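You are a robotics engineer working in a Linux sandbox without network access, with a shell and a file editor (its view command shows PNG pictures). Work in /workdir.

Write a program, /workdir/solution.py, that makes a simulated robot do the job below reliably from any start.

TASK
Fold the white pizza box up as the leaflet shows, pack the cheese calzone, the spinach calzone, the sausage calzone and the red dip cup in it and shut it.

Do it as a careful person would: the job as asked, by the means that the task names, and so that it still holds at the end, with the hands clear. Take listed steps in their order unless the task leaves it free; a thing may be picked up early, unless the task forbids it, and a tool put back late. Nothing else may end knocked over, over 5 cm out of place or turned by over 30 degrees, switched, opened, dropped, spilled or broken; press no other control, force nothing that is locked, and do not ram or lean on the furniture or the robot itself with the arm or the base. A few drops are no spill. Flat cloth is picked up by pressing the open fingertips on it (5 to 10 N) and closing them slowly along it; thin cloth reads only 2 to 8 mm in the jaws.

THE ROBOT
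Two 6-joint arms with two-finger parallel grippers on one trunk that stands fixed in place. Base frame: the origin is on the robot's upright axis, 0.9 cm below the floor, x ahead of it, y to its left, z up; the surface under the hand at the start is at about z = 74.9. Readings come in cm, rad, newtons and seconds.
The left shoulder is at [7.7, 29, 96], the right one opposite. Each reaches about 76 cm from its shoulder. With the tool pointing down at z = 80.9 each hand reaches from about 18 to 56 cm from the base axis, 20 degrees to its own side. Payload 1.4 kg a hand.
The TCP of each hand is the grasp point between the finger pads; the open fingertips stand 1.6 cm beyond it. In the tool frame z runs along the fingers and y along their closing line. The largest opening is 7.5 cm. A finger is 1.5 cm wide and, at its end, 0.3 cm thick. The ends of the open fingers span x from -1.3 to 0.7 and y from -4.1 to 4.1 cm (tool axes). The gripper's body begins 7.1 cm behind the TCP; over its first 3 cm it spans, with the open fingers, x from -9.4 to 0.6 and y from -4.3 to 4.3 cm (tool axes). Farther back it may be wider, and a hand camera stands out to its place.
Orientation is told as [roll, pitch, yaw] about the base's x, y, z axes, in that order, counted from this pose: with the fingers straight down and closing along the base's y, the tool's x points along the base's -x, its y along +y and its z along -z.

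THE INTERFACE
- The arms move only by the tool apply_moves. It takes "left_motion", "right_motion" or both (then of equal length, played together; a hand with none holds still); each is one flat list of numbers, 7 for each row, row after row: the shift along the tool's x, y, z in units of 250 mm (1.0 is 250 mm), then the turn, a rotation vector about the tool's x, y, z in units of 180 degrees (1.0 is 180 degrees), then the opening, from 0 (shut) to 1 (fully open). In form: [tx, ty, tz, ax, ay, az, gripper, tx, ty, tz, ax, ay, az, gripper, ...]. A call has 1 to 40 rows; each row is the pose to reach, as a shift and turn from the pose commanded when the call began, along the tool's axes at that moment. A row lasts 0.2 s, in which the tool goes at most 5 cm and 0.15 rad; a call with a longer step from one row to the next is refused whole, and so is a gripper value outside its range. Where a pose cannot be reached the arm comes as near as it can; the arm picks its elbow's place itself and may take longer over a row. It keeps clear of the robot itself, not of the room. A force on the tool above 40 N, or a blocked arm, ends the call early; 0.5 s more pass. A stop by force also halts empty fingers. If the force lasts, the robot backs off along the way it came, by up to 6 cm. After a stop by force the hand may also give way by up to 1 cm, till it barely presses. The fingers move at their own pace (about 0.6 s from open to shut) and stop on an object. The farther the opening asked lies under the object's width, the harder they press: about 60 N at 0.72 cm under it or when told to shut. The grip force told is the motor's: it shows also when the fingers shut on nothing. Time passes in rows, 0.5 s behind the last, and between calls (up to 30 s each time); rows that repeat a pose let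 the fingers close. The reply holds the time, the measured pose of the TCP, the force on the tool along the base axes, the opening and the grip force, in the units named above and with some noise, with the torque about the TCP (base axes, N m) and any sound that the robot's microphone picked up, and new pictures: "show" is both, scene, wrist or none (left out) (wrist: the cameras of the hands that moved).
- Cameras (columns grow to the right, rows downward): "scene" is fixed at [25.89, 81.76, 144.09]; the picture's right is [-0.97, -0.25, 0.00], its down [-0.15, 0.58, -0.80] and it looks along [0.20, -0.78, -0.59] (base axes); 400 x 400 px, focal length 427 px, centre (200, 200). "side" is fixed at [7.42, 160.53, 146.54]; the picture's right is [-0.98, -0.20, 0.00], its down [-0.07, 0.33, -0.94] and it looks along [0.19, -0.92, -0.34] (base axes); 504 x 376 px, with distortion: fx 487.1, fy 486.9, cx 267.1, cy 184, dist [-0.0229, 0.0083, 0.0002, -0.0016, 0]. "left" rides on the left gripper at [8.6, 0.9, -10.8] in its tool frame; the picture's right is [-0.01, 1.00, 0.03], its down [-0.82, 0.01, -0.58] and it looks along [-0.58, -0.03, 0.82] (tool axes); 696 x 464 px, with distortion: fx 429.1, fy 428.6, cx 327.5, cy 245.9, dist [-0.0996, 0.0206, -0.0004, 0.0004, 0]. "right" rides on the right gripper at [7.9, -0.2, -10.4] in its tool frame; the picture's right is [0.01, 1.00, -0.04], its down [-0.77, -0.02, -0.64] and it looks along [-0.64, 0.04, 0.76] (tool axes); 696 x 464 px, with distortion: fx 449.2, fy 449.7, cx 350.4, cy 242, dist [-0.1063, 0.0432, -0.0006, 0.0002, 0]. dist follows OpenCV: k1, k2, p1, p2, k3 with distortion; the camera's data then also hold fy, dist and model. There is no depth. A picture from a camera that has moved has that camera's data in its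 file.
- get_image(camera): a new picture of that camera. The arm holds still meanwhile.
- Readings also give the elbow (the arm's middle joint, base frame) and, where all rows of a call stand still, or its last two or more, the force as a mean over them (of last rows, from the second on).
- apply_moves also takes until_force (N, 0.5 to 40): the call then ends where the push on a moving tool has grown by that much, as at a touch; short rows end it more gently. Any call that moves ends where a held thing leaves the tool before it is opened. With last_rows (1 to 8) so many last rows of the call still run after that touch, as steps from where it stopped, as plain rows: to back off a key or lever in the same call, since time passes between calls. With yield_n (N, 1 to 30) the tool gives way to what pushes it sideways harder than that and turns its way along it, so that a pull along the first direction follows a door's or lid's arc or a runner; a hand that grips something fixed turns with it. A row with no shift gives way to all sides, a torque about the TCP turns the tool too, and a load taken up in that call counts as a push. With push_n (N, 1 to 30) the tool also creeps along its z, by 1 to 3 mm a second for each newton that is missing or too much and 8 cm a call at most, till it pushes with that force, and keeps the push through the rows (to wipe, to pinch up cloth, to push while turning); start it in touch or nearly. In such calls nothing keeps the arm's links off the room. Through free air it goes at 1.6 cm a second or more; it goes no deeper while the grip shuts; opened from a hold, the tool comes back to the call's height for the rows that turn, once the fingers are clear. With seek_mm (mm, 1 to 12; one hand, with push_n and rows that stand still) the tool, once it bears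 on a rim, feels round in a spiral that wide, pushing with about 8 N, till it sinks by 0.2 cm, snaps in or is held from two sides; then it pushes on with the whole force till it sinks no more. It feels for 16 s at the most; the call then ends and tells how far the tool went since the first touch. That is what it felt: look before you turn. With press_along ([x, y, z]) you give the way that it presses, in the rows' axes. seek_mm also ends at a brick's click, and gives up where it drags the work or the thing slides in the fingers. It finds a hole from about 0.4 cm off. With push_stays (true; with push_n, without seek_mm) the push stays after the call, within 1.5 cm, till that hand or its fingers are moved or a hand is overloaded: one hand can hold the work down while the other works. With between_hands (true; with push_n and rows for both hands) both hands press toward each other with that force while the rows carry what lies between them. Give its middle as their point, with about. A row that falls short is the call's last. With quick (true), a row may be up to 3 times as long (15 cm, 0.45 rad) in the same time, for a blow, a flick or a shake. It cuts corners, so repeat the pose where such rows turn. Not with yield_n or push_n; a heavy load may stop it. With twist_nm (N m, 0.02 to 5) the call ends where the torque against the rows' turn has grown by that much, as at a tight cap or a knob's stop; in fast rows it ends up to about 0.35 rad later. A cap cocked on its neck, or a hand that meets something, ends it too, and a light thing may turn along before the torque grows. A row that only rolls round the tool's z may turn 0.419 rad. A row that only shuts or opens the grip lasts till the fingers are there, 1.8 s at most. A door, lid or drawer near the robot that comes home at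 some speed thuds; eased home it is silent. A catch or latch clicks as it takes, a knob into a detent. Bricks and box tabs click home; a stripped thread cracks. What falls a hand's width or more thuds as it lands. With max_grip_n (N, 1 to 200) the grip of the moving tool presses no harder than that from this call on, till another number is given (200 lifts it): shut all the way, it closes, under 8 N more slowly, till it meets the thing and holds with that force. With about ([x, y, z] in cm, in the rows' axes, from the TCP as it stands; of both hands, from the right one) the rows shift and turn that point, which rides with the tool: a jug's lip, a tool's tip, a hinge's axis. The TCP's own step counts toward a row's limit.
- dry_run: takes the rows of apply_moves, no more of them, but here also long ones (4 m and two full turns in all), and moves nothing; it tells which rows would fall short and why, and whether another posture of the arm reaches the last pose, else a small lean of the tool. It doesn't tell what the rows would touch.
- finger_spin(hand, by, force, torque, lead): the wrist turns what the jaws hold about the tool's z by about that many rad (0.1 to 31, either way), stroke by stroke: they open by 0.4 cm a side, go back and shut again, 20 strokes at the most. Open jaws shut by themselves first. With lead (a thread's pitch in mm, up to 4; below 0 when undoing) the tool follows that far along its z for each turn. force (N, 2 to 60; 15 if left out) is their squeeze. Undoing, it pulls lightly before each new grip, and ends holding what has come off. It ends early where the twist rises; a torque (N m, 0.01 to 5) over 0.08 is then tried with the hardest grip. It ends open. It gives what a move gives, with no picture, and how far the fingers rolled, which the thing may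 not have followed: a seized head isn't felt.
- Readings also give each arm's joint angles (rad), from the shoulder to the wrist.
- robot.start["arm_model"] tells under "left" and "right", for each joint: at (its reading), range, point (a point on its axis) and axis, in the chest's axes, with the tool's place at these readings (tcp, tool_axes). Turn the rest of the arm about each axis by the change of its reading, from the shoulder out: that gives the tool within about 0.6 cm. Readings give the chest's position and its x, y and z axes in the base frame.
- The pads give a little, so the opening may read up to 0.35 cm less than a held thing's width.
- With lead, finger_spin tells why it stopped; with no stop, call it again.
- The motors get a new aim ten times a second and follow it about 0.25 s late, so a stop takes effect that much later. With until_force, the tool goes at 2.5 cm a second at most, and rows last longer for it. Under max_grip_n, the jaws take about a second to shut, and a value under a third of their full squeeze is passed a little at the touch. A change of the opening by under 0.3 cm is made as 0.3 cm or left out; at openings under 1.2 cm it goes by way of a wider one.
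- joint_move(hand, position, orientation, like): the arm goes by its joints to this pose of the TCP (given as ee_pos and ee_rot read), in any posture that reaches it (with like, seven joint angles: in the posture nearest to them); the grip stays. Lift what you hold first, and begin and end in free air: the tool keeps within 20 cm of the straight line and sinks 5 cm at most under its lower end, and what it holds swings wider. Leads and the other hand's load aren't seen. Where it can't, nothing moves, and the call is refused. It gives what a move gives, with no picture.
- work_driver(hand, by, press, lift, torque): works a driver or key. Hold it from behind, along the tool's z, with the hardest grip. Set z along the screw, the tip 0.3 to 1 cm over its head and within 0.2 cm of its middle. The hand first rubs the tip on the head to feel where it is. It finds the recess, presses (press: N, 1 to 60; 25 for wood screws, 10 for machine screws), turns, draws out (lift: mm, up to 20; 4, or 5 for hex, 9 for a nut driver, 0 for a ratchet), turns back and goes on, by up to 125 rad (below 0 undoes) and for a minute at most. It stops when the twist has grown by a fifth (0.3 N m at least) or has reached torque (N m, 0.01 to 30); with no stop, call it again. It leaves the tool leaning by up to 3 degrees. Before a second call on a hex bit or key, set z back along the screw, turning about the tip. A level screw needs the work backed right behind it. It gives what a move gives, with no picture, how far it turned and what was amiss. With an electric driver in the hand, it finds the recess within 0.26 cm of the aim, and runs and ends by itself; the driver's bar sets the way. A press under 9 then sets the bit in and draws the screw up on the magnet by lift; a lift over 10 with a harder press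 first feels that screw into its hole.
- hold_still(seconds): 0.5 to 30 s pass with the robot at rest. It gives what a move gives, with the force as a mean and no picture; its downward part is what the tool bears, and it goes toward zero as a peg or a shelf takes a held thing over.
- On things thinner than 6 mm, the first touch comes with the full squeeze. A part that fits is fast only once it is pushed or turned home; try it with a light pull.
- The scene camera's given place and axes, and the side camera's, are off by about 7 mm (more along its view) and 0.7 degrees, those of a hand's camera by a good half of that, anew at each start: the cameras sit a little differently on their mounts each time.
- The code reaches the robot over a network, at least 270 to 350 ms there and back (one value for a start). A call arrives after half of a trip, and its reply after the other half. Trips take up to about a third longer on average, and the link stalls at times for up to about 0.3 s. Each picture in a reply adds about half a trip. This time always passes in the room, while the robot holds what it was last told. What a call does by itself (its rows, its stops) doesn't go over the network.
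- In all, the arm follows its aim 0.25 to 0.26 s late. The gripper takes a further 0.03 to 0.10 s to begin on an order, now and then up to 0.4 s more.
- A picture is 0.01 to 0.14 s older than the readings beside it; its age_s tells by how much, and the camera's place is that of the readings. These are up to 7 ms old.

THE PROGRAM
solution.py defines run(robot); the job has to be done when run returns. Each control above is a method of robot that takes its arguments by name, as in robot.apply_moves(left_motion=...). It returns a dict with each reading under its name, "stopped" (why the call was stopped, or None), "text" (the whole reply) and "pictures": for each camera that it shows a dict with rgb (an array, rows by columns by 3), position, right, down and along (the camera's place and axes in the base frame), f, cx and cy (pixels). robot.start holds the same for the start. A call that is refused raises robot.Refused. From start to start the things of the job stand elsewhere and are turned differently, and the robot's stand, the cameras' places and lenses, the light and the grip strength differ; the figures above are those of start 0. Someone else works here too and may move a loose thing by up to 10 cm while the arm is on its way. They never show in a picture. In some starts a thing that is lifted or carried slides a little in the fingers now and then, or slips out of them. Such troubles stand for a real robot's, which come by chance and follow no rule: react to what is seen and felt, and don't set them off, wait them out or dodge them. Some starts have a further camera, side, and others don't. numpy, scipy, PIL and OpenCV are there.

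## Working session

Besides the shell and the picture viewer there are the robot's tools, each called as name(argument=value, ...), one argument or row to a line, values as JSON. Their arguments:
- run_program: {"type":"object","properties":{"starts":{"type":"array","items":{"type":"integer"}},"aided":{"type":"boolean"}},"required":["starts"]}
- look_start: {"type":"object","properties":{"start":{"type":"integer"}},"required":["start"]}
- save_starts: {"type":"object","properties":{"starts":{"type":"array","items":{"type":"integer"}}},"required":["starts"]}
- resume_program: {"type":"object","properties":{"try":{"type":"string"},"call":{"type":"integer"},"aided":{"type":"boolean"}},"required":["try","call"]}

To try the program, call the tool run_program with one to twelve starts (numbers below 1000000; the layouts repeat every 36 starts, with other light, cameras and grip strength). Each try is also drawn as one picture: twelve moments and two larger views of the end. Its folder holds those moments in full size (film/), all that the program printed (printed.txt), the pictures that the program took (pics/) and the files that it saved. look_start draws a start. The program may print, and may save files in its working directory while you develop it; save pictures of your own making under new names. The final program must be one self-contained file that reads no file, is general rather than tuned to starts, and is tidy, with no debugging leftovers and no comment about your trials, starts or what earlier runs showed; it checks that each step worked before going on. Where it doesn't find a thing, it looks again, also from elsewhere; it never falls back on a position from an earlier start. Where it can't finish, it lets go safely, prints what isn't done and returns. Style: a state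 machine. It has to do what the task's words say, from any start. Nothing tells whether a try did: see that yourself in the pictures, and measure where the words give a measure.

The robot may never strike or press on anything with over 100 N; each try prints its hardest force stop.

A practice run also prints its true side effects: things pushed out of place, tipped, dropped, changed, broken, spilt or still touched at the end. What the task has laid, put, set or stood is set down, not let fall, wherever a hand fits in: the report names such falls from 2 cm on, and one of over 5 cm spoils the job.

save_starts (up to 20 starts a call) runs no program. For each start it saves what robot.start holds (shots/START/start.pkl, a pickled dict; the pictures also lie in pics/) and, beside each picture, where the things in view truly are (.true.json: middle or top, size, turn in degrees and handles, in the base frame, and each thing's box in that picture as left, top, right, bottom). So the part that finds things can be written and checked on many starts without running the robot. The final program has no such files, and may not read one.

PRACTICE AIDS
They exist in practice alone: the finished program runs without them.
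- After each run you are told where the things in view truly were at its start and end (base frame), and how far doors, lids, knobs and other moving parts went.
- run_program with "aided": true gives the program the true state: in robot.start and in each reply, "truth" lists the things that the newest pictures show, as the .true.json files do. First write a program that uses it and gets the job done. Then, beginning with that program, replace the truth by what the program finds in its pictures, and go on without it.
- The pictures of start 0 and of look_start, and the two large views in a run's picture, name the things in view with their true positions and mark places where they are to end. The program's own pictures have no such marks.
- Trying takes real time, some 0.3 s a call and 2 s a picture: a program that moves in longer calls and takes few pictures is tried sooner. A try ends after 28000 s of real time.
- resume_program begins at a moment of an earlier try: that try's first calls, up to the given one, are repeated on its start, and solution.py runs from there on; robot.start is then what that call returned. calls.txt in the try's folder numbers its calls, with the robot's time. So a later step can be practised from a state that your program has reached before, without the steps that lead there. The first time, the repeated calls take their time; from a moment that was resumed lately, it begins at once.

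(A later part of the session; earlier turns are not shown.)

```bash
cd /workdir && ./ln 085 'Sweep w|Sweep flap' 150 | sed -e 's/^\[[0-9]*\] //' -e 's/ e[-0-9.,]*$//'
```

```text
== 085_start0
352 Sweep w- r(40,-1,0,-3,-5) l(0,22,30,270,180) v0.34 sw174/6 ^171 w-=90(90) | 38.9 13.6 170
395 Sweep w+ r(-40,1,0,-3,-5) l(0,22,42,315,180) v0.31 sw169/6 ^160 w+=84(85) | 42.8 14.7 178
429 Sweep flap r(10,-1,-3,-20,-20) l(6,18,15,315,180) v0.77 sw154/4 ^152 flap=77(76) | 42.8 15.7 178
== 085_start1
295 Sweep w+ l(40,-1,3,-10,-10) r(-6,34,42,90,225) v0.57 sw177/6 ^105 w+=69(69) | 41.8 15.9 182
315 Sweep w+ l(30,-1,0,-20,-20) r(-6,34,15,90,90) v0.59 sw182/3 ^147 w+=73(73) | 42.2 16.0 181
336 Sweep w+ r(-40,1,0,-20,-20) l(-6,22,30,315,180) v0.55 sw181/3 ^104 w+=73(76) | 42.0 16.3 181
376 Sweep w- r(40,-1,-3,-10,-10) l(6,26,30,270,225) v0.54 sw177/7 ^172 w-=93(94) | 40.3 15.5 175
411 Sweep flap r(0,-1,0,-20,-20) l(0,18,42,315,90) v0.79 sw161/5 ^138 flap=67(68) | 40.3 15.5 175
430 Sweep flap r(10,-1,0,-20,-20) l(0,18,42,315,90) v0.76 sw164/3 ^113 flap=70(71) | 40.7 15.2 175
== 085_start13
324 Sweep w- r(20,1,-3,-10,-10) l(0,22,30,315,45) v0.49 sw174/7 ^170 w-=86(86) | 38.3 9.4 174
368 Sweep w+ l(30,-1,0,-10,-10) r(0,34,42,90,180) v0.47 sw178/5 ^101 w+=65(65) | 42.4 12.0 178
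388 Sweep w+ l(40,-1,3,-20,-20) r(-6,34,30,90,90) v0.58 sw182/3 ^102 w+=68(68) | 42.8 12.2 177
405 Sweep w+ r(-30,1,0,-20,-20) l(0,18,15,315,180) v0.43 sw181/4 ^160 w+=80(82) | 43.3 12.4 177
435 Sweep flap r(-10,-1,-3,-20,-20) l(6,18,15,315,180) v0.76 sw160/5 ^143 flap=70(65) | 43.1 13.4 178
454 Sweep flap r(0,-1,-6,-20,-20) l(6,18,15,270,180) v0.77 sw164/3 ^149 flap=74(78) | 43.2 12.6 178
== 085_start19
500 Sweep w+ l(30,-1,0,-20,-20) r(-6,30,42,90,225) v0.71 sw165/5 ^126 w+=66(67) | 47.5 18.5 178
521 Sweep w+ l(20,-1,-3,-10,-10) r(-6,30,42,90,225) v0.58 sw182/3 ^108 w+=69(69) | 47.5 18.6 178
540 Sweep w+ r(-40,1,0,-20,-20) l(-6,22,30,315,180) v0.55 sw182/3 ^115 w+=69(70) | 47.4 18.6 178
600 Sweep w- r(40,-1,0,-10,-10) l(0,18,42,315,90) v0.41 sw178/8 ^172 w-=94(94) | 42.8 14.3 173
633 Sweep w+ l(20,-1,0,-20,-20) r(0,34,42,90,180) v0.40 sw181/3 ^113 w+=71(72) | 42.8 15.2 176
669 Sweep flap r(0,-1,0,-20,-20) l(0,18,42,315,90) v0.80 sw161/5 ^124 flap=76(76) | 43.2 14.8 176
688 Sweep w+ r(-30,1,0,-10,-10) l(0,18,15,270,180) v0.29 sw182/3 ^124 w+=73(74) | 43.1 14.6 176
== 085_start3
363 Sweep w- r(40,-1,-3,-10,-10) l(6,26,30,315,90) v0.56 sw178/8 ^172 w-=94(95) | 40.0 14.9 177
408 Sweep w+ r(-40,1,0,-10,-10) l(0,22,42,315,180) v0.41 sw168/7 ^160 w+=84(85) | 43.2 15.0 178
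444 Sweep flap r(-10,-1,-3,-20,-20) l(6,18,15,315,180) v0.76 sw160/6 ^140 flap=72(71) | 43.3 15.8 179
== 085_start31
450 Sweep w- r(40,-1,0,-10,-10) l(6,22,30,270,45) v0.56 sw178/7 ^172 w-=91(91) | 40.1 14.1 177
515 Sweep w+ r(-40,1,0,-3,-5) l(0,22,42,315,180) v0.39 sw178/8 ^114 w+=74(75) | 42.9 13.8 179
539 Sweep w+ l(30,-1,0,-20,-20) r(0,34,42,90,225) v0.52 sw177/2 ^123 w+=78(79) | 42.9 14.1 178
570 Sweep flap r(-10,-1,-3,-20,-20) l(6,18,15,315,180) v0.76 sw159/5 ^157 flap=81(81) | 43.1 14.4 178
== 085_start32
== 085_start35
461 Sweep w+ l(30,-1,0,-20,-20) r(-6,30,42,90,225) v0.71 sw170/6 ^163 w+=86(86) | 47.2 18.1 176
507 Sweep w- r(30,-1,-3,-10,-10) l(0,22,30,270,180) v0.42 sw177/8 ^172 w-=92(92) | 42.3 15.0 171
556 Sweep flap r(20,-1,0,-20,-20) l(0,18,15,315,180) v0.75 sw160/5 ^142 flap=73(75) | 42.5 15.1 176
== 085_start5
== 085_start6
390 Sweep w- r(20,1,-3,-3,-5) l(6,26,30,315,90) v0.52 sw176/6 ^168 w-=86(88) | 40.9 9.2 175
433 Sweep w+ r(-40,1,0,-3,-5) l(0,22,42,315,180) v0.39 sw178/7 ^128 w+=63(64) | 42.6 14.3 179
454 Sweep w+ l(40,-1,3,-20,-20) r(-6,34,30,90,90) v0.56 sw181/3 ^103 w+=65(65) | 42.7 14.6 179
470 Sweep w+ l(30,-1,3,-20,-20) r(-6,34,30,90,90) v0.47 sw182/3 ^139 w+=69(68) | 42.8 14.6 179
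490 Sweep w+ r(-20,-1,6,-20,-20) l(-6,26,30,270,45) v0.46 sw179/3 ^132 w+=70(71) | 42.5 14.3 180
519 Sweep flap r(0,-1,0,-20,-20) l(0,18,42,315,90) v0.80 sw160/5 ^169 flap=88(96) | 42.8 14.2 180
538 Sweep w+ r(-30,1,0,-20,-20) l(0,18,15,315,180) v0.38 sw182/3 ^117 w+=71(70) | 42.8 14.5 180
555 Sweep w+ r(-30,1,0,-10,-10) l(0,18,15,270,180) v0.30 sw181/3 ^115 w+=71(71) | 42.8 14.5 180
== 085_start8
357 Sweep w- r(40,-1,0,-3,-5) l(0,22,30,270,180) v0.34 sw177/7 ^172 w-=93(95) | 39.7 14.9 167
404 Sweep w+ r(-40,1,0,-3,-5) l(0,22,42,315,180) v0.39 sw177/7 ^115 w+=71(71) | 43.1 14.1 177
426 Sweep w+ r(-30,1,0,-20,-20) l(0,18,15,315,180) v0.42 sw182/3 ^120 w+=72(73) | 42.9 14.1 177
443 Sweep w+ r(-30,-1,3,-10,-10) l(0,22,15,315,180) v0.39 sw182/3 ^139 w+=75(76) | 42.7 14.1 177
478 Sweep flap r(10,-1,-3,-20,-20) l(6,18,15,315,180) v0.77 sw160/6 ^170 flap=90(96) | 42.9 14.4 177
== 085_start9
424 Sweep w- r(20,-1,-3,-10,-10) l(6,26,30,315,90) v0.56 sw178/7 ^172 w-=92(92) | 40.5 16.4 173
471 Sweep w+ r(-40,1,0,-10,-10) l(0,22,42,315,180) v0.41 sw177/8 ^172 w+=91(90) | 43.5 14.9 178
508 Sweep flap r(20,-1,0,-20,-20) l(0,18,15,315,180) v0.75 sw161/5 ^154 flap=80(77) | 43.4 15.5 178
```

```bash
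cd /workdir && python3 tools/lg.py 085_start8 404 443 wing+ lid back | grep -v 'go<' | cut -c1-130; echo; python3 tools/lg.py 085_start1 295 336 wing+ lid back| grep -v 'go<' | cut -c1-130
```

```text
407 l line<press -0.1,22.5,0.6 F 1,-0,4 w0.0 g41 box -0.2,0.5 -0  18 0 -0 
408 l bear<press 1.1,22.5,-0.6 F 3,-5,26 w0.0 g41 box -0.2,0.5 -0  18 0 -0 
410 r line<work 11.7,27.9,3.6 F 0,-1,3 w7.49 g0 box -0.2,0.5 -0  18 0 -0 
411 r settle<work 11.4,27.8,3.7 F -0,-0,2 w7.49 g0 box -0.2,0.5 -0  18 0 -0 
412 r line<touch_down 11.5,27.9,0.3 F 2,2,9 w7.49 g0 box -0.2,0.5 -0  18 0 -0 
413 r bear<touch_down 11.5,28.0,0.2 F 0,-1,6 w7.49 g0 box -0.2,0.5 -0  18 0 -0 
414 r line<work 9.8,28.1,0.6 F 8,0,1 w7.49 g0 box -0.2,0.5 -0  19 0 -0 
415 r through<swing 9.1,28.0,1.9 F 6,-0,-5 w7.49 g0 box -0.2,0.5 -0  37 0 -0 
416 r through<swing 7.9,28.2,2.8 F 6,1,-5 w7.49 g0 box -0.3,0.7 1  52 0 -0 
417 r through<swing 6.5,28.2,3.6 F 10,2,-1 w7.49 g1 box -0.3,0.7 1  74 0 -0 
418 r through<swing 5.4,28.3,3.8 F 11,1,2 w7.49 g0 box -0.3,0.7 1  88 0 -0 
419 r through<swing 3.8,28.2,3.6 F 10,2,3 w7.49 g0 box -0.3,0.7 1  115 0 -0 
420 r through<swing -2.0,27.9,4.5 F 5,1,2 w7.49 g0 box -0.3,0.7 1  74 0 -0 
421 r through<swing -0.1,29.3,1.0 F 0,4,10 w7.46 g0 box -0.3,0.7 1  71 0 -0 
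422 r line<work 10.1,27.6,9.3 F -4,-1,-2 w7.49 g0 box -0.3,0.7 1  71 0 -0 
423 l line<rise 0.4,22.8,6.8 F -0,-0,-3 w0.0 g40 box -0.3,0.7 1  71 0 -0 
429 l line<press 0.1,18.1,0.2 F 1,-0,6 w0.0 g41 box 0.0,0.0 -0  71 0 -0 
430 l bear<press 0.6,18.0,-0.4 F -0,-1,23 w0.0 g41 box 0.0,0.0 -0  71 0 -0 
432 r line<work 9.0,27.6,7.4 F -1,-0,3 w7.49 g0 box 0.0,0.0 -0  71 0 -0 
433 r settle<work 8.6,27.3,7.8 F 2,3,-0 w7.49 g0 box 0.0,0.0 -0  71 0 -0 
434 r line<work 8.8,27.3,3.8 F -1,0,4 w7.49 g0 box 0.0,0.0 -0  71 0 -0 
435 r line<work 6.0,27.3,4.4 F 7,1,1 w7.49 g0 box 0.0,0.0 -0  103 0 -0 
436 r through<swing 4.6,27.1,5.0 F 6,1,3 w7.49 g0 box 0.0,0.0 -0  120 0 -0 
437 r through<swing -0.4,27.2,5.8 F 4,2,2 w7.49 g0 box 0.0,0.0 -0  74 0 -0 
438 r through<swing 2.8,28.9,1.5 F 4,3,12 w7.49 g0 box 0.0,0.0 -0  72 0 -0 
439 r line<work 10.5,27.1,10.3 F -3,-2,0 w7.49 g0 box 0.0,0.0 -0  72 0 -0 
440 l line<rise 0.6,17.9,6.3 F 1,-1,-2 w0.0 g41 box 0.0,0.0 -0  72 0 -0 

297 r line<press -6.4,33.9,0.6 F 0,0,2 w0.0 g35 box 0.0,0.0 0  18 0 -0 
298 r bear<press -6.3,34.2,0.1 F -1,1,21 w0.0 g35 box 0.0,0.0 0  18 0 -0 
300 l line<work 11.8,31.0,4.0 F -0,-0,2 w7.51 g0 box 0.0,0.0 0  18 0 -0 
301 l settle<work 11.5,31.4,4.7 F 0,-0,-2 w7.51 g0 box 0.0,0.0 0  18 0 -0 
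302 l line<touch_down 11.7,31.1,0.9 F -0,-2,6 w7.51 g0 box 0.0,0.0 0  18 0 -0 
303 l bear<touch_down 11.8,31.1,0.8 F -0,-4,10 w7.49 g0 box 0.0,0.0 0  18 0 -0 
304 l line<work 9.9,30.6,1.0 F 9,-4,3 w7.51 g0 box -0.1,-0.1 0  18 0 -0 
305 l through<swing 9.0,30.6,2.6 F 7,-2,-4 w7.51 g0 box -0.1,-0.1 0  37 0 -0 
306 l through<swing 7.4,30.6,3.7 F 11,-5,1 w7.51 g0 box -0.1,-0.1 0  65 0 -0 
307 l through<swing 6.2,30.6,4.1 F 11,-5,-0 w7.51 g0 box -0.1,-0.1 0  82 0 -0 
308 l through<swing 4.8,30.4,4.0 F 11,-6,1 w7.51 g0 box -0.3,-0.1 -1  105 0 -0 
309 l through<swing -0.7,29.7,4.4 F 4,-5,2 w7.51 g0 box -0.3,-0.1 -1  84 -0 -0 
310 l through<swing -1.3,28.3,1.3 F 1,-8,12 w7.45 g0 box -0.3,-0.1 -1  69 -0 -0 
311 l line<work 10.2,31.0,9.9 F -3,5,-1 w7.51 g0 box -0.3,-0.1 -1  69 -0 -0 
312 r line<rise -6.4,33.9,7.2 F 1,-0,-2 w0.0 g35 box -0.3,-0.1 -1  69 0 -0 
318 r line<press -5.7,33.0,0.3 F -1,1,2 w0.0 g40 box 0.0,0.0 0  69 0 -0 
319 r bear<press -5.4,33.2,-0.3 F 1,2,22 w0.0 g39 box 0.0,0.0 0  69 -0 -0 
321 l line<work 9.0,27.8,7.4 F 1,0,2 w7.49 g0 box 0.0,0.0 0  69 -0 -0 
322 l settle<work 8.2,28.3,8.2 F 0,0,-2 w7.49 g0 box 0.0,0.0 0  69 -0 -0 
323 l settle<work 8.5,28.0,8.1 F -3,4,-1 w7.49 g0 box 0.0,0.0 0  69 -0 -0 
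324 l line<work 8.6,27.7,3.8 F 1,1,2 w7.49 g0 box 0.0,0.0 0  69 -0 -0 
325 l settle<work 8.7,27.7,3.7 F 3,-3,1 w7.49 g0 box 0.0,0.0 0  69 -0 -0 
326 l settle<work 8.7,27.6,3.6 F 2,-5,2 w7.49 g0 box 0.0,0.0 0  69 -0 -0 
327 l settle<work 8.6,27.7,3.6 F 2,-4,2 w7.49 g0 box 0.0,0.0 0  69 -0 -0 
328 l line<work 5.8,27.7,4.4 F 6,-5,1 w7.51 g0 box 0.0,0.0 0  100 -0 -0 
329 l through<swing 5.1,27.6,4.5 F 8,-5,1 w7.51 g1 box 0.0,0.0 0  111 -0 -0 
330 l through<swing 2.3,26.9,4.2 F 7,-4,3 w7.51 g1 box -0.6,-0.2 -1  147 -0 -0 
331 l through<swing 1.1,25.0,1.6 F 5,-9,11 w7.45 g0 box -0.6,-0.2 -1  73 0 -0 
332 l line<work 10.4,28.2,10.7 F -4,6,-1 w7.49 g0 box -0.6,-0.2 -1  73 -0 -0 
333 r line<rise -5.7,32.9,6.8 F 1,0,-3 w0.0 g40 box -0.6,-0.2 -1  73 0 -0 
```

```bash
cd /workdir && cat dev/plan.py
```

```text
Choice = collections.namedtuple("Choice", "score arm key poses spheres blockers")
Plan = collections.namedtuple("Plan", "score work help")
NO_PLAN = Plan(-9.0, None, None)
# Where the weight of the blank acts, in the box frame.
WEIGHT = np.array([0.0, 8.5, 0.0])


def stances(tilts, step):
    """Orientations of the hand, by (tilt, direction of the tilt, turn about the fingers)."""
    return {(t, a, s): rot(rz(a * DEG) @ Y * t * DEG) @ rz(s * DEG) @ DOWN
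            for t in tilts for a in range(0, 360, step if t else 360) for s in range(0, 360, step)}


STANCES = stances((0, 15, 30, 42), 45)


def upright(fore, flip):
    """Tool orientation in a crease's frame: closing across the crease, leaning along it."""
    return aim((0, 0, 0), (0, np.tan(fore * DEG), -1), (0, flip, 0))[:3, :3]


def corner(R, y=0.0):
    """The lower corner of a fingertip, in the tool frame."""
    return np.array([0.6 if R[2, 0] < 0 else -0.6, y, 1.55])


def placed(R, place, y=0.0):
    return frame(R, place - R @ corner(R, y))


def leaning(fore, flip, roll, place, finger=0.0):
    """Pose, in a crease's frame, with the fingertip that stands so far outward at a place; and that fingertip."""
    U = upright(fore, flip)
    R, y = bent(roll)[:3, :3] @ U, np.sign(U[0, 1]) * finger
    return placed(R, np.asarray(place, float), y), corner(R, y)


class Ways:
    """The ways in which a hand can do something: for each key a cost and the poses passed, at these openings."""

    def __init__(self, keys, cost, poses, widths, touching=(), margin=1.0):
        self.keys = list(keys)
        self.cost = np.array([cost(*key) for key in self.keys], float)
        self.poses = np.array([poses(*key) for key in self.keys])
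        self.widths, self.touching, self.margin = np.array(widths, float), touching, margin
        self.marks = []

    def resting(self, point, cost):
        """Adds a cost that depends on how far inside the table's edges a point of each way lies."""
        self.marks.append((np.array([point(*key) for key in self.keys]), cost))
        return self

    def rank(self, cell, arm, B, tried=()):
        """The choices that this arm has with the box at B, the best first. What was tried before counts less."""
        cost = self.cost + sum(more(cell.inland(apply(B, points))) for points, more in self.marks)
        for name, key in tried:
            cost = cost + 0.25 * (name == arm.name) * np.mean(np.array(self.keys) == np.array(key), 1) ** 2
        P = B @ self.poses
        Q = arm.chain.ik(P)[0]
        room = arm.chain.ik(arm.err.roughly_read(P, Q))[1].min(1)
        smooth = np.abs(np.diff(Q, axis=1)).max((1, 2), initial=0) < 2
        ease = np.minimum(room / 0.35, 1)
        fit = np.nonzero(smooth & (room > 0.06) & (ease - cost > -0.4))[0]
        if not len(fit):
            return []
        S = arm_spheres(arm.chain, Q[fit], self.widths)
        bulk, sparse, S = S[:, :, BULK], S[:, :, SPARSE], S.reshape(len(fit), -1, 4)
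        blocks = Blocks(cell.fixed() + [b for n, b in box_blocks(B, cell.ang).items()
                                        if n not in self.touching and b[0][2, 2] < 0.999])
        free = np.minimum((blocks.gap(bulk) - self.margin) / 2, (lowest(bulk) - cell.table - 0.6) / 1.2).min(1)
        low = S[..., 2] - S[..., 3] < cell.table + 4
        hit = np.zeros((len(fit), len(cell.food)), bool)
        for k, food in enumerate(cell.food):
            hit[np.nonzero(low)[0][gap_between(S[low][:, None], food.spheres(cell.table)) < self.margin], k] = True
        score = np.minimum(ease[fit], free) - cost[fit] - 2 * hit @ [food.toll for food in cell.food]
        return [Choice(score[k], arm, self.keys[fit[k]], self.poses[fit[k]], sparse[k],
                       list(itertools.compress(cell.food, hit[k]))) for k in np.argsort(-score) if free[k] > 0]

    def best(self, cell, *arms):
        choices = [choice for arm in arms for choice in self.rank(cell, arm, cell.B)[:1]]
        return max(choices, key=lambda choice: choice.score, default=None)


@functools.cache
def holds(*ys):
    """The ways to hold the blank down with shut fingers."""
    return Ways([(x, y, *stance) for x in (-6, 0, 6) for y in ys for stance in STANCES],
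                lambda x, y, tilt, *_: 0.004 * tilt,
                lambda x, y, *stance: [placed(STANCES[stance], np.array([x, y, z])) for z in (CARD / 2, 6)],
                0).resting(lambda x, y, *_: (x, y, 0), lambda inland: 9 * (inland < 2))


def view(cell, arm, point, distance, width=0.0, slant=np.zeros(3)):
    """A picture of a point from about this far above, slanting either way along a direction as far as the arm can."""
    mount = cell.mounts[arm.name]
    sight = unit(mount[:3, :3] @ (0, -0.22 if width else -0.28, 1))

    def cost(*stance):
        return 0.6 * min(np.linalg.norm(STANCES[stance] @ sight + unit(Z + s * slant)) for s in (1, -1))

    def poses(*stance):
        R = STANCES[stance]
        return [inv(cell.B) @ frame(R, point - R @ (mount[:3, 3] + distance * sight))]

    choice = Ways(STANCES, cost, poses, width, margin=2).best(cell, arm)
    if not choice:
        return []
    cell.park(arm.other)
    arm.go(cell.B @ choice.poses[0], width, show="wrist")
    return cell.fresh


def press(arm, T, force):
    """Lowers the fingertips to the pose T and presses them down."""
    arm.line([above(T, 1), T, above(T, -0.4)], step=1.2)
    arm.bear(-force * Z)


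class Step:
    """A piece of work on the box, by one hand (ways) and perhaps with the help of the other (helps)."""

    ways = helps = swept = None
    STATION = (40.5, 15, 177)

    def __init__(self, cell, name):
        self.cell, self.name, self.C, self.changes = cell, name, crease(name, cell.ang), [name]
        self.tried = cell.tried[type(self).__name__, name]

    @property
    def H(self):
        """The frame of the crease, in the base frame."""
        return self.cell.B @ self.C

    def mismatch(self, key, places):
        """The cost of the helping hand being at these places while the other works in this way."""
        return 0.0

    def plan(self, B, least=-1.0):
        """The best plan with the box at B, if its score is over the least."""
        best = NO_PLAN
        for arm in self.cell.arms.values():
            works = [w for w in self.ways.rank(self.cell, arm, B, self.tried)[:60] if w.score > max(least, best.score)]
            if works and not self.helps:
                best = Plan(works[0].score, works[0], None)
            helps = [h for h in self.helps.rank(self.cell, arm.other, B) if not h.blockers] if works and self.helps else []
            if not helps:
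                continue
            scores = np.array([h.score for h in helps])
            places, spheres = np.array([h.poses[0, :3, 3] for h in helps]), np.array([h.spheres[0] for h in helps])
            if self.swept:
                scores -= 9 * (self.swept.gap(moved(inv(B), spheres)) < 1.5)
            for work in works:
                both = np.minimum(scores, work.score) - self.mismatch(work.key, places)
                fit = np.nonzero(both > max(least, best.score + 0.02))[0]
                if len(fit):
                    gap = gap_between(spheres[fit], work.spheres.reshape(-1, 4))
                    both = np.where(gap > 4, np.minimum(both[fit], (gap - 4) / 4), -9)
                    k = (both + 0.001 * np.minimum(gap, 20)).argmax()
                    best = max(best, Plan(both[k], work, helps[fit[k]]), key=lambda plan: plan.score)
        return best

    def perform(self, plan):
        cell, arm = self.cell, plan.work.arm
        self.tried.append((arm.name, plan.work.key))
        cell.park(arm if plan.help else arm.other)
        if plan.help:
            self.hold(plan.help)
        self.work(arm, plan.work.key, plan)
        if plan.help:
            arm.other.rise(7)
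        cell.box.loosen(0.6, 1.5)
        self.review(arm)

    def review(self, arm):
        """Finds out from two pictures how far the work has got."""
        cell = self.cell
        T, low, high = box_blocks(cell.B, cell.ang)[self.name]
        point = apply(T, (low + high) / 2)
        point += 3 * unit(cell.B[:3, 3] - point)
        shots = [shot for slant in (0, 0.7) for shot in view(cell, arm, point, 36, slant=slant * self.H[:3, 0])
                 or view(cell, arm.other, point, 36, slant=slant * self.H[:3, 0])]
        cell.inspect(shots, self.changes)
        cell.watch(shots)

    def hold(self, choice):
        """The helping hand presses the blank down."""
        self.approach(choice.arm, choice.poses[1], 0)
        press(choice.arm, self.cell.B @ choice.poses[0], 20)
        self.cell.box.loosen(0.3, 0.5)

    def approach(self, arm, pose, width):
        """Goes to a pose over the box and checks there that it has not moved."""
        arm.go(self.cell.B @ pose, width, show="wrist")
        self.cell.confirm_box()


def handles(cell):
    return [n for n in ("side+", "side-") if cell.ang[n] > 55]


class Move(Step):
    """Slides the box toward a place by one of its raised sides. The grip also stands a leaning side upright."""

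    def __init__(self, cell, side, target):
        super().__init__(cell, side)
        self.way = way = inv(cell.B) @ target

        def poses(tilt, flip, u, share):
            grip = self.C @ bent(-3) @ leaning(tilt * flip, flip, 0, (0, u, 2.5))[0]
            return [above(between(np.eye(4), way, t * share), z) @ grip for t, z in ((0, 6), (0, 0), (0.5, 0), (1, 0), (1, 6))]

        self.ways = Ways(itertools.product(range(-40, 21, 10), (1, -1), (0, -3, 3), (1, 0.5)),
                         lambda tilt, flip, u, share: 0.005 * abs(tilt) + 0.02 * abs(u) + 1.2 * (1 - share),
                         poses, 4.5, PANELS)

    def work(self, arm, key, plan):
        cell, (hover, grip) = self.cell, plan.work.poses[:2]
        self.approach(arm, hover, 5)
        arm.line(cell.B @ grip, step=1)
        arm.settle(0.4)
        arm.jaws(0, 6, max_grip_n=35)
        if arm.width < 0.08:
            raise Fault("the side is not between the fingers")
        start, end = cell.B, between(cell.B, cell.B @ self.way, key[3])
        if apart(start, end)[0] > 0.1 or apart(start, end)[1] > 0.01:
            arm.line([above(between(start, end, t), 0.7) @ grip for t in np.linspace(0, 1, 6)] + [end @ grip], 1, 0.04)
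        cell.shift_box(end)
        arm.jaws(4, max_grip_n=200)
        arm.rise(7)
        self.tried.clear()


class Drag(Step):
    """Slides the blank toward a place, without turning it, by the fingertips pressed on it."""

    def __init__(self, cell, target):
        super().__init__(cell, "back")
        self.changes = []
        way = apply(inv(cell.B) @ target, WEIGHT) - WEIGHT
        self.along = unit(way + 1e-6)
        self.way = way + 0.8 * self.along

        def cost(x, y, tilt, turn):
            arm = (x, y, 0) - WEIGHT
            return 0.06 * abs(cross(arm, self.along)[2]) - 0.01 * min(arm @ self.along, 0) + 0.004 * abs(tilt)

        def poses(x, y, tilt, turn):
            return [placed(rz(turn * DEG) @ rot(Y * tilt * DEG) @ DOWN, (x, y, z) + t * self.way)
                    for t, z in ((0, 6), (0, CARD / 2), (1, CARD / 2), (1, 6))]

        self.ways = Ways(itertools.product((0, -5, 5), (-2, 3, 8, 13, 19), range(-30, 31, 15), range(0, 360, 45)),
                         cost, poses, 7.5)
        for t in (0, 1):
            self.ways.resting(lambda x, y, *_: (x, y, 0) + t * self.way, lambda inland: 9 * (inland < 5))

    def work(self, arm, key, plan):
        cell = self.cell
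        self.approach(arm, plan.work.poses[0], 7.5)
        press(arm, cell.B @ plan.work.poses[1], 14)
        start, R = arm.pose(), cell.B[:3, :3]
        arm.nudge(R @ self.way, 0.8, push=R @ self.along * 6 - 14 * Z, loose=True)
        cell.shift_box(shift(*(arm.pose() - start)[:3, 3] * (1, 1, 0) - R @ self.along * 0.8) @ cell.B)
        arm.rise(8)


def outline_spheres(angles):
    """Small spheres along the edges of all panels, in the box frame."""
    rims = {n: np.r_[rim_points(PANELS[n][3], 2.5)[0], PANELS[n][3]] for n in PANELS}
    P = np.vstack([apply(T, np.c_[rims[n], np.zeros(len(rims[n]))]) for n, T in unfold(angles).items()])
    return np.c_[P, np.full(len(P), 0.1)]


def stations(cell, ideal, effort):
    """Poses at which the box could be worked on, as (cost, pose, food in the way), the cheapest first."""
    s = -np.sign(cell.B[0, 0])
    x, y, yaw = ideal[0], s * ideal[1], 90 + s * (ideal[2] - 90)

    def price(B):
        return 0.012 * np.hypot(B[0, 3] - x, B[1, 3] - y) + 0.006 * abs(wrap(yaw_of(B) - yaw * DEG)) / DEG

    yield price(cell.B), cell.B, []
    outline = outline_spheres(cell.ang)
    fixed, loose = Blocks(cell.fixed()), [f for f in cell.food if not cell.in_box(f)]
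    turns = {k: yaw + 8 * k for k in range(-5, 6)} if handles(cell) else {0: yaw_of(cell.B) / DEG}
    grid = [level(x + 2.5 * i, y + 3 * j, turns[k], cell.B[2, 3])
            for i, j, k in itertools.product(range(-4, 7), range(-5, 6), turns)
            if max(abs(i), abs(j), abs(k)) < 2 or (i + j + k) % 2 == 0]
    for B in sorted(grid, key=price):
        if cell.inland(apply(B, [WEIGHT, (0, 0, 0)])).min() < 6:
            continue
        swept = moved(np.array([between(cell.B, B, t) for t in np.linspace(0, 1, 9)]), outline)
        gaps = [fixed.gap(swept) - 1] + [gap_between(swept, f.spheres(cell.table)) for f in loose]
        close = [(gap[1:] < min(1.5, gap[0] - 0.2)).any() for gap in gaps]
        if not close[0]:
            yield price(B) + effort, B, list(itertools.compress(loose, close[1:]))


def best_station(cell, step, plan, effort):
    """Where to do a step that has this plan where the box is, if moving costs that effort; and what food is in the way."""
    best, budget = (-np.inf, None, None), 60
    for cost, B, blockers in stations(cell, step.STATION, effort):
        if 0.6 - cost < best[0] or budget == 0:
            break
        cost += sum(food.toll for food in blockers)
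        if 0.6 - cost > best[0]:
            there = plan if B is cell.B else step.plan(B, max(best[0] + cost, -1))
            budget -= best[0] > -np.inf
            if there.work and min(there.score, 0.6) - cost > best[0]:
                best = (min(there.score, 0.6) - cost, B, blockers + there.work.blockers)
    if best[1] is None:
        raise Fault(f"the {step.name} is out of reach")
    return best[1:]
```

```bash
cd /workdir && for r in 079 080 081 082; do ./ln $r 'Sweep w\+|Sweep flap' 150 | grep -v == | awk '{print $4,$5,$8,$9,$10}' ; done | sort | column -c 200; echo; ./ln 085 'Sweep s' 150 | grep -v == | awk '{print $4,$5,$8,$9,$10}' | sort | column -c 200; sed -n 1,200p dev/kin.py | grep -n "def \|^[A-Z]" 
```

```text
1:DOWN = np.diag([-1.0, 1.0, -1.0])
2:SIDE = {"left": 1.0, "right": -1.0}
3:X, Y, Z = np.eye(3)
4:TIP = np.array([0.1, 0.0, 1.5])
5:DEG = np.pi / 180
8:def unit(v):
13:def rot(v):
23:def spin(axis, angles):
31:def rotvec(R):
35:def rz(a):
39:def wrap(a):
43:def frame(R=None, p=(0, 0, 0)):
51:def inv(T):
55:def apply(T, P):
59:def pose_of(pos, rpy):
63:def rpy_of(T):
67:def hinge(point, axis, angle):
72:def shift(*p):
76:def above(T, height):
80:def level(x, y, degrees, z=0.0):
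84:def yaw_of(T):
88:def between(A, B, t):
92:def apart(A, B):
97:def cross(a, b):
101:def aim(place, along, camera, point=TIP):
118:    def __init__(self, name, model):
125:    def angles(self, reading):
128:    def reading(self, q):
131:    def joints(self, q):
150:    def fk(self, q):
153:    def jacobian(self, q):
157:    def ik(self, T):bash: column: command not found
bash: column: command not found
```

```bash
cd /workdir && for r in 079 080 081 082; do ./ln $r 'Sweep w\+|Sweep flap' 150 | grep -v == | awk '{print $4,$5,$9}' ; done | sort | tr '\n' ';'; echo; echo; ./ln 085 'Sweep s' 150 | grep -v == | awk '{print $4,$5,$9,$10}' | sort | tr '\n' ';'
```

```text
flap r(-10,-1,-3,-20,-20) ^163;flap r(0,-1,-3,-20,-20) ^143;flap r(0,-1,0,-20,-20) ^139;flap r(20,-1,0,-20,-20) ^162;flap r(20,-1,0,-20,-20) ^164;flap r(20,-1,0,-20,-20) ^164;w+ l(0,-1,-6,-10,-10) ^45;w+ l(20,-1,-3,-3,-5) ^40;w+ r(-20,-1,3,-20,-20) ^164;w+ r(-30,1,3,-10,-10) ^125;w+ r(-40,1,0,-10,-10) ^172;w+ r(-40,1,0,-10,-10) ^84;w+ r(-40,1,0,-3,-5) ^161;w+ r(-40,1,0,-3,-5) ^165;w+ r(-40,1,0,-3,-5) ^172;w+ r(-40,1,0,-3,-5) ^172;w+ r(-40,1,0,-3,-5) ^30;w+ r(-40,1,0,-3,-5) ^36;w+ r(-40,1,0,-3,-5) ^37;

s+ l(10,1,-3,-20,-20) ^160 s+=96(96);s+ l(10,1,0,-20,-20) ^162 s+=97(98);s+ l(20,-1,3,-10,-10) ^162 s+=97(99);s+ l(20,1,-6,-10,-10) ^108 s+=64(64);s+ l(20,1,0,-10,-10) ^161 s+=97(96);s+ l(20,1,0,-10,-10) ^162 s+=97(97);s+ l(20,1,0,-20,-20) ^129 s+=68(74);s+ l(20,1,0,-20,-20) ^161 s+=91(91);s+ l(20,1,0,-20,-20) ^161 s+=96(97);s+ l(30,-1,-3,-20,-20) ^162 s+=97(95);s+ l(30,-1,0,-10,-10) ^162 s+=97(97);s+ l(30,-1,0,-3,-5) ^162 s+=97(97);s+ l(40,-1,0,-10,-10) ^161 s+=92(92);s+ r(-30,1,3,-20,-20) ^161 s+=97(98);s+ r(-40,1,0,-20,-20) ^96 s+=64(65);s- l(-10,-1,-3,-3,-5) ^158 s-=91(91);s- l(-20,-1,-3,-3,-5) ^144 s-=85(82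);s- l(-20,-1,0,-3,-5) ^160 s-=90(90);s- l(-30,-1,0,-10,-10) ^158 s-=94(95);s- l(-30,1,0,-10,-10) ^160 s-=92(93);s- l(-30,1,0,-10,-10) ^160 s-=92(93);s- l(-40,1,-3,-10,-10) ^140 s-=80(80);s- l(-40,1,-3,-10,-10) ^142 s-=82(82);s- l(-40,1,-3,-10,-10) ^146 s-=86(87);s- l(-40,1,0,-10,-10) ^142 s-=81(81);s- l(-40,1,0,-10,-10) ^147 s-=88(88);s- r(40,-1,-6,-10,-10) ^147 s-=87(87);s- r(40,-1,-6,-3,-5) ^144 s-=86(86);s- r(40,-1,0,-10,-10) ^147 s-=87(88);
```

```bash
cd /workdir && cat tools/mock.py tools/mc.py && sed -n 112,176p dev/kin.py && sed -n 1,40p dev/solid.py; which gcc cc g++ clang; python3 -c "import numba" ; python3 -c "import mujoco"
```

```text
"""Kinematic stand-in for smoke tests: python3 tools/mock.py START"""
import sys; sys.path.insert(0,'/workdir/tools')
from util import *
import os
os.chdir('/workdir/tmp')
G={}; exec(compile(open('/workdir/solution.py').read(),'solution.py','exec'),G)
frame,rot,inv,pose_of,rpy_of=[G[k] for k in 'frame rot inv pose_of rpy_of'.split()]
G['MOCK']=True; G['ECHO']=len(sys.argv)==2
import pickle,copy
TAB=pickle.load(open('/workdir/tools/tables.pkl','rb')) if os.path.exists('/workdir/tools/tables.pkl') else {}
def _find(W,*a,**k):
    b=W.robot.b
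    if not W.edges: W.box.B=frame(G['rz'](np.radians(b['yaw'])),b['centre'])
def _watch(W,shots=None):
    if not W.food and not any(len(a.burden) for a in W.arms.values()): W.food=[G['Food']('cup' if 'cup' in n else 'calzone',np.array(t['centre'][:2]),np.radians(t['yaw']),.3,1) for n,t in W.robot.food.items()]
def _inspect(W,shots,names):
    s=G['J'].step; n=type(s).__name__
    if len(shots)<2: G['R'].say('FAULT few views',len(shots),n,names)
    if names: W.ang.update(G['LATCHED'] if n in('Roll','Latch') else {'back':6} if n=='LiftLid' else G['SHUT'] if names[0]=='lid' else {names[0]:19 if n=='Pinch' else 87 if n=='Move' else .5*s.top+4})
    W.clicks+=n in('Roll','Latch')
C=G['Cell']; C.find_box=_find; C.study=lambda *a:True; C.inspect=_inspect; C.watch=_watch; C.food_missing=lambda W:False; G['tool_offset']=lambda s:np.eye(4); G['Map']=lambda *a:None
G['find_edges']=lambda m,p:TAB[LAY]
_s=G['Shot']; _s.hide=_s.hide_block=lambda *a:None
_a=G['Arm'].aims; G['Arm'].aims=lambda s,Q,push=(0,0,0),spot=None:_a(s,Q)
class Mock:
    class Refused(Exception): pass
    def __init__(s,i):
        if ':' in i:
            import glob; r,n=i.split(':'); s.start=dict([e for e in loadlog(glob.glob(f'/workdir/runs/{r}*')[0]) if e['n']==int(n)][-1]['out']); o=start(18); s.start['pictures']=o['pictures']; s.start['arm_model']=o['arm_model']
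        else: o=s.start=start(int(i)); s.start['truth']=list(truth(int(i)).values())
        s.T={h:pose_of(s.start[h+'_ee_pos'],s.start[h+'_ee_rot']) for h in('left','right')}; s.w={h:7.5 for h in s.T}
        s.M={}; s.held={h:0 for h in s.T}
        for h in s.T:
            p=s.start['pictures'][h]; s.M[h]=inv(pose_of(o[h+'_ee_pos'],o[h+'_ee_rot']))@frame(np.array([p['right'],p['down'],p['along']]).T,p['position'])
        s.ch={h:G['Chain'](h,s.start['arm_model'][h]) for h in s.T}; s.q={h:s.ch[h].ik(s.T[h])[0] for h in s.T}; s.cmd=dict(s.T); s.t=0
    def reply(s,cams=()):
        o=dict(stopped=None,text='',truth=s.start['truth'],pictures={},clock=s.t)
        for h,T in s.T.items():
            o.update({h+'_ee_pos':T[:3,3].tolist(),h+'_ee_rot':rpy_of(T).tolist(),h+'_grip_width':s.w[h],h+'_gripper_force':10.,h+'_contact_force':[0,0,0]})
        for c in cams:
            p=dict(s.start['pictures'][c])
            if c in s.T: C=s.T[c]@s.M[c]; p.update(position=C[:3,3],right=C[:3,0],down=C[:3,1],along=C[:3,2])
            o['pictures'][c]=p
        return o
    def apply_moves(s,show='none',**kw):
        hs=[h for h in s.T if h+'_motion' in kw]
        for h in hs:
            R=np.array(kw[h+'_motion']).reshape(-1,7); assert len(R)<=40 and 0<=R[:,6].min() and R[:,6].max()<=1, R[:,6]; last=np.eye(4)
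            for r in R:
                D=frame(rot(r[3:6]*np.pi),r[:3]*25); d,a=G['apart'](D,last); last=D
                if d>5.001 or a>.1501: raise s.Refused('step')
                q=s.ch[h].ik(s.cmd[h]@D)[0]; dead=G['Arm'].DEAD+.00055*np.abs(s.ch[h].jacobian(q)[2]); q=q+G['Arm'].SAG; s.q[h]=np.clip(s.q[h],q-dead,q+dead)
            s.cmd[h]=s.cmd[h]@D; s.T[h]=s.ch[h].fk(s.q[h]); s.w[h]=R[-1,6]*7.5
            if 'max_grip_n' in kw: s.held[h]={4:4.7,12:5.8,18:5.8,20:.9,6:1.0,200:0}.get(kw['max_grip_n'],.28)
            s.w[h]=max(s.w[h],s.held[h])
        s.t+=len(R)*.2+.9
        return s.reply(hs*(show in('wrist','both'))+['scene']*(show in('scene','both')))
    def joint_move(s,hand,position,orientation,like): s.cmd[hand]=pose_of(position,orientation); return s.reply()
    def get_image(s,camera): return s.reply([camera])
    def hold_still(s,seconds): return s.reply()
if __name__=='__main__':
    for i in sys.argv[1:]:
        LAY=int(i)%36; G['run'](Mock(i)); open(f'/workdir/tmp/mock{i}.txt','w').write('\n'.join(G['R'].lines)+'\n')
        if not G['ECHO']:
            L=G['R'].lines; print(i,L[-1],'moves',sum(' Move ' in l or ' Drag ' in l for l in L),'carries',sum(' Carry ' in l for l in L),*dict.fromkeys(l.split('] ',1)[1][:400] for l in L if 'FAULT' in l or 'ERROR' in l),flush=True)
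"""exec this: job(n) gives a mocked Job after its survey; all names of solution.py are imported"""
import sys; sys.argv=sys.argv[:1]+['a','b']; __name__='x'
exec(open('/workdir/tools/mock.py').read())
globals().update({k:v for k,v in G.items() if k not in('start','truth') and not k.startswith('__')})
def job(n):
    global LAY; LAY=n%36; G['STOP']='SIDES'; G['run'](Mock(str(n))); return G['J']
    UPPER, FORE, LINK = 26.4, np.array([24.5, 6.0]), 7.4
    WRIST = np.array([-4.4, 0.0, -16.63])
    FLANGE = np.array([[0.0, 0, 1], [0, 1, 0], [-1, 0, 0]])
    LIVE = [0, 1, 3, 4, 5, 6]
    ZERO = np.array([0, 0, 0, 0, np.pi / 2, 0])

    def __init__(self, name, model):
        s = -SIDE[name]
        self.sign = np.array([s, 1, 1, 1, s, s])
        self.base = np.array([6.0, 30.0 * SIDE[name], 96.0])
        ends = self.sign * (np.array(model["range"])[self.LIVE].T - self.ZERO)
        self.low, self.high = ends.min(0), ends.max(0)

    def angles(self, reading):
        return self.sign * (np.array(reading)[self.LIVE] - self.ZERO)

    def reading(self, q):
        return np.insert(q * self.sign + self.ZERO, 2, 0.0)

    def joints(self, q):
        """Points on the six axes, the axes, and the tool's pose, for joint angles (.., 6)."""
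        q = np.moveaxis(q, -1, 0)
        A = spin(Z, q[0])
        y = A[..., 1]
        shoulder = self.base + 2.0 * A[..., 0]
        elbow = shoulder + self.UPPER * (A @ spin(Y, q[1]))[..., 2]
        B = A @ spin(Y, q[1] + q[2] - np.pi / 2)
        pitch = elbow + B @ (self.FORE[0], 0, self.FORE[1])
        C = B @ spin(Y, q[3])
        wrist = pitch + self.LINK * C[..., 0]
        D = C @ spin(Z, -q[4])
        T = np.zeros(q.shape[1:] + (4, 4))
        T[..., :3, :3] = D @ spin(X, q[5]) @ self.FLANGE
        T[..., :3, 3] = wrist - T[..., :3, :3] @ self.WRIST
        T[..., 3, 3] = 1
        points = np.stack([self.base + 0 * y, shoulder, elbow, pitch, wrist, wrist], -2)
        return points, np.stack([A[..., 2], y, y, y, -C[..., 2], D[..., 0]], -2), T

    def fk(self, q):
        return self.joints(q)[2]

    def jacobian(self, q):
        P, A, T = self.joints(q)
        return np.vstack([np.cross(A, T[:3, 3] - P).T, A.T])

    def ik(self, T):
        """Joint angles for tool poses (.., 4, 4), and how far (rad) they stay inside their ranges."""
        R = T[..., :3, :3]
        x, y, z = np.moveaxis(T[..., :3, 3] + R @ self.WRIST - self.base, -1, 0)
        q0 = np.arctan2(y, x)
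        M = R @ self.FLANGE.T
        c, s = np.cos(q0)[..., None], np.sin(q0)[..., None]
        ahead, aside = c * M[..., 0, :] + s * M[..., 1, :], c * M[..., 1, :] - s * M[..., 0, :]
        phi = np.arctan2(-M[..., 2, 0], ahead[..., 0])
        r = np.hypot(x, y) - 2.0 - self.LINK * np.cos(phi)
        h = z + self.LINK * np.sin(phi)
        fore = np.hypot(*self.FORE)
        c = (r * r + h * h - self.UPPER ** 2 - fore ** 2) / (2 * self.UPPER * fore)
        bend = np.arccos(np.clip(c, -1, 1))
        q1 = np.arctan2(r, h) - np.arctan2(fore * np.sin(bend), self.UPPER + fore * np.cos(bend))
        q2 = bend + np.arctan2(self.FORE[1], self.FORE[0])
        q = np.stack([q0, q1, q2, wrap(phi - q1 - q2 + np.pi / 2), -np.arcsin(np.clip(aside[..., 0], -1, 1)),
                      np.arctan2(-aside[..., 2], aside[..., 1])], -1)
        straight = (self.UPPER + fore - np.hypot(r, h) - 0.15) / 8
        return q, np.minimum(np.minimum(q - self.low, self.high - q).min(-1), straight)
def _finger():
    """Spheres (x, y outward from the pad, z, radius) that fill one finger."""
    S = []
    for z, back, thick in ((1.3, -0.4, 0.3), (0.8, -0.8, 0.34), (0.1, -1.3, 0.45), (-0.8, -2.2, 0.65), (-1.9, -3.3, 0.9),
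                           (-3.2, -4.9, 1.3), (-4.6, -7.5, 1.7), (-6.0, -9.4, 2.2)):
        r = thick / 2
        S += [(x, r, z, r) for x in np.linspace(0.7 - r, back + r, int((0.7 - back) / (1.4 * thick)) + 2)]
    return np.array(S)


FINGER = _finger()
PALM = np.array([(-4.4, 0, z, 3.0) for z in (-11.0, -13.5, -16.0, -18.5)]
                + [(x, y, -8.1, 1.2) for x in (-8.3, -5.7, -3.1, -0.5) for y in (-3.3, -1.1, 1.1, 3.3)]
                + [(x, 0, -12.3, 0.7) for x in (0.0, 2.0, 4.0, 6.0)] + [(8.8, 0, -11.6, 2.0), (-8.3, 0, -10, 1.5)])
HAND = np.vstack([FINGER, FINGER * (1, -1, 1, 1), PALM])
SPREAD = np.outer(np.repeat([0.5, -0.5, 0], [len(FINGER), len(FINGER), len(PALM)]), (0, 1, 0, 0))


def hand_spheres(width):
    """Spheres of the whole hand in the tool frame, the fingers first."""
    return HAND + np.multiply.outer(width, SPREAD)


def finger_spheres(width):
    return hand_spheres(width)[:2 * len(FINGER)]


def moved(T, S):
    """The spheres (.., n, 4) as poses (.., 4, 4) carry them."""
    centres = S[..., :3] @ np.swapaxes(T[..., :3, :3], -1, -2) + T[..., None, :3, 3]
    return np.concatenate([centres, S[..., 3:] + 0 * centres[..., :1]], -1)


def lowest(S):
    return (S[..., 2] - S[..., 3]).min(-1)


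def arm_spheres(chain, q, width):
    """Spheres (.., n, 4) of the hand, the upper arm, the forearm and the wrist, in the base frame."""
    P, A, T = chain.joints(q)which: no gcc in (/usr/local/sbin:/usr/local/bin:/usr/sbin:/usr/bin:/sbin:/bin)
which: no cc in (/usr/local/sbin:/usr/local/bin:/usr/sbin:/usr/bin:/sbin:/bin)
which: no g++ in (/usr/local/sbin:/usr/local/bin:/usr/sbin:/usr/bin:/sbin:/bin)
which: no clang in (/usr/local/sbin:/usr/local/bin:/usr/sbin:/usr/bin:/sbin:/bin)
Traceback (most recent call last):
  File "<string>", line 1, in <module>
    import numba
ModuleNotFoundError: No module named 'numba'
```

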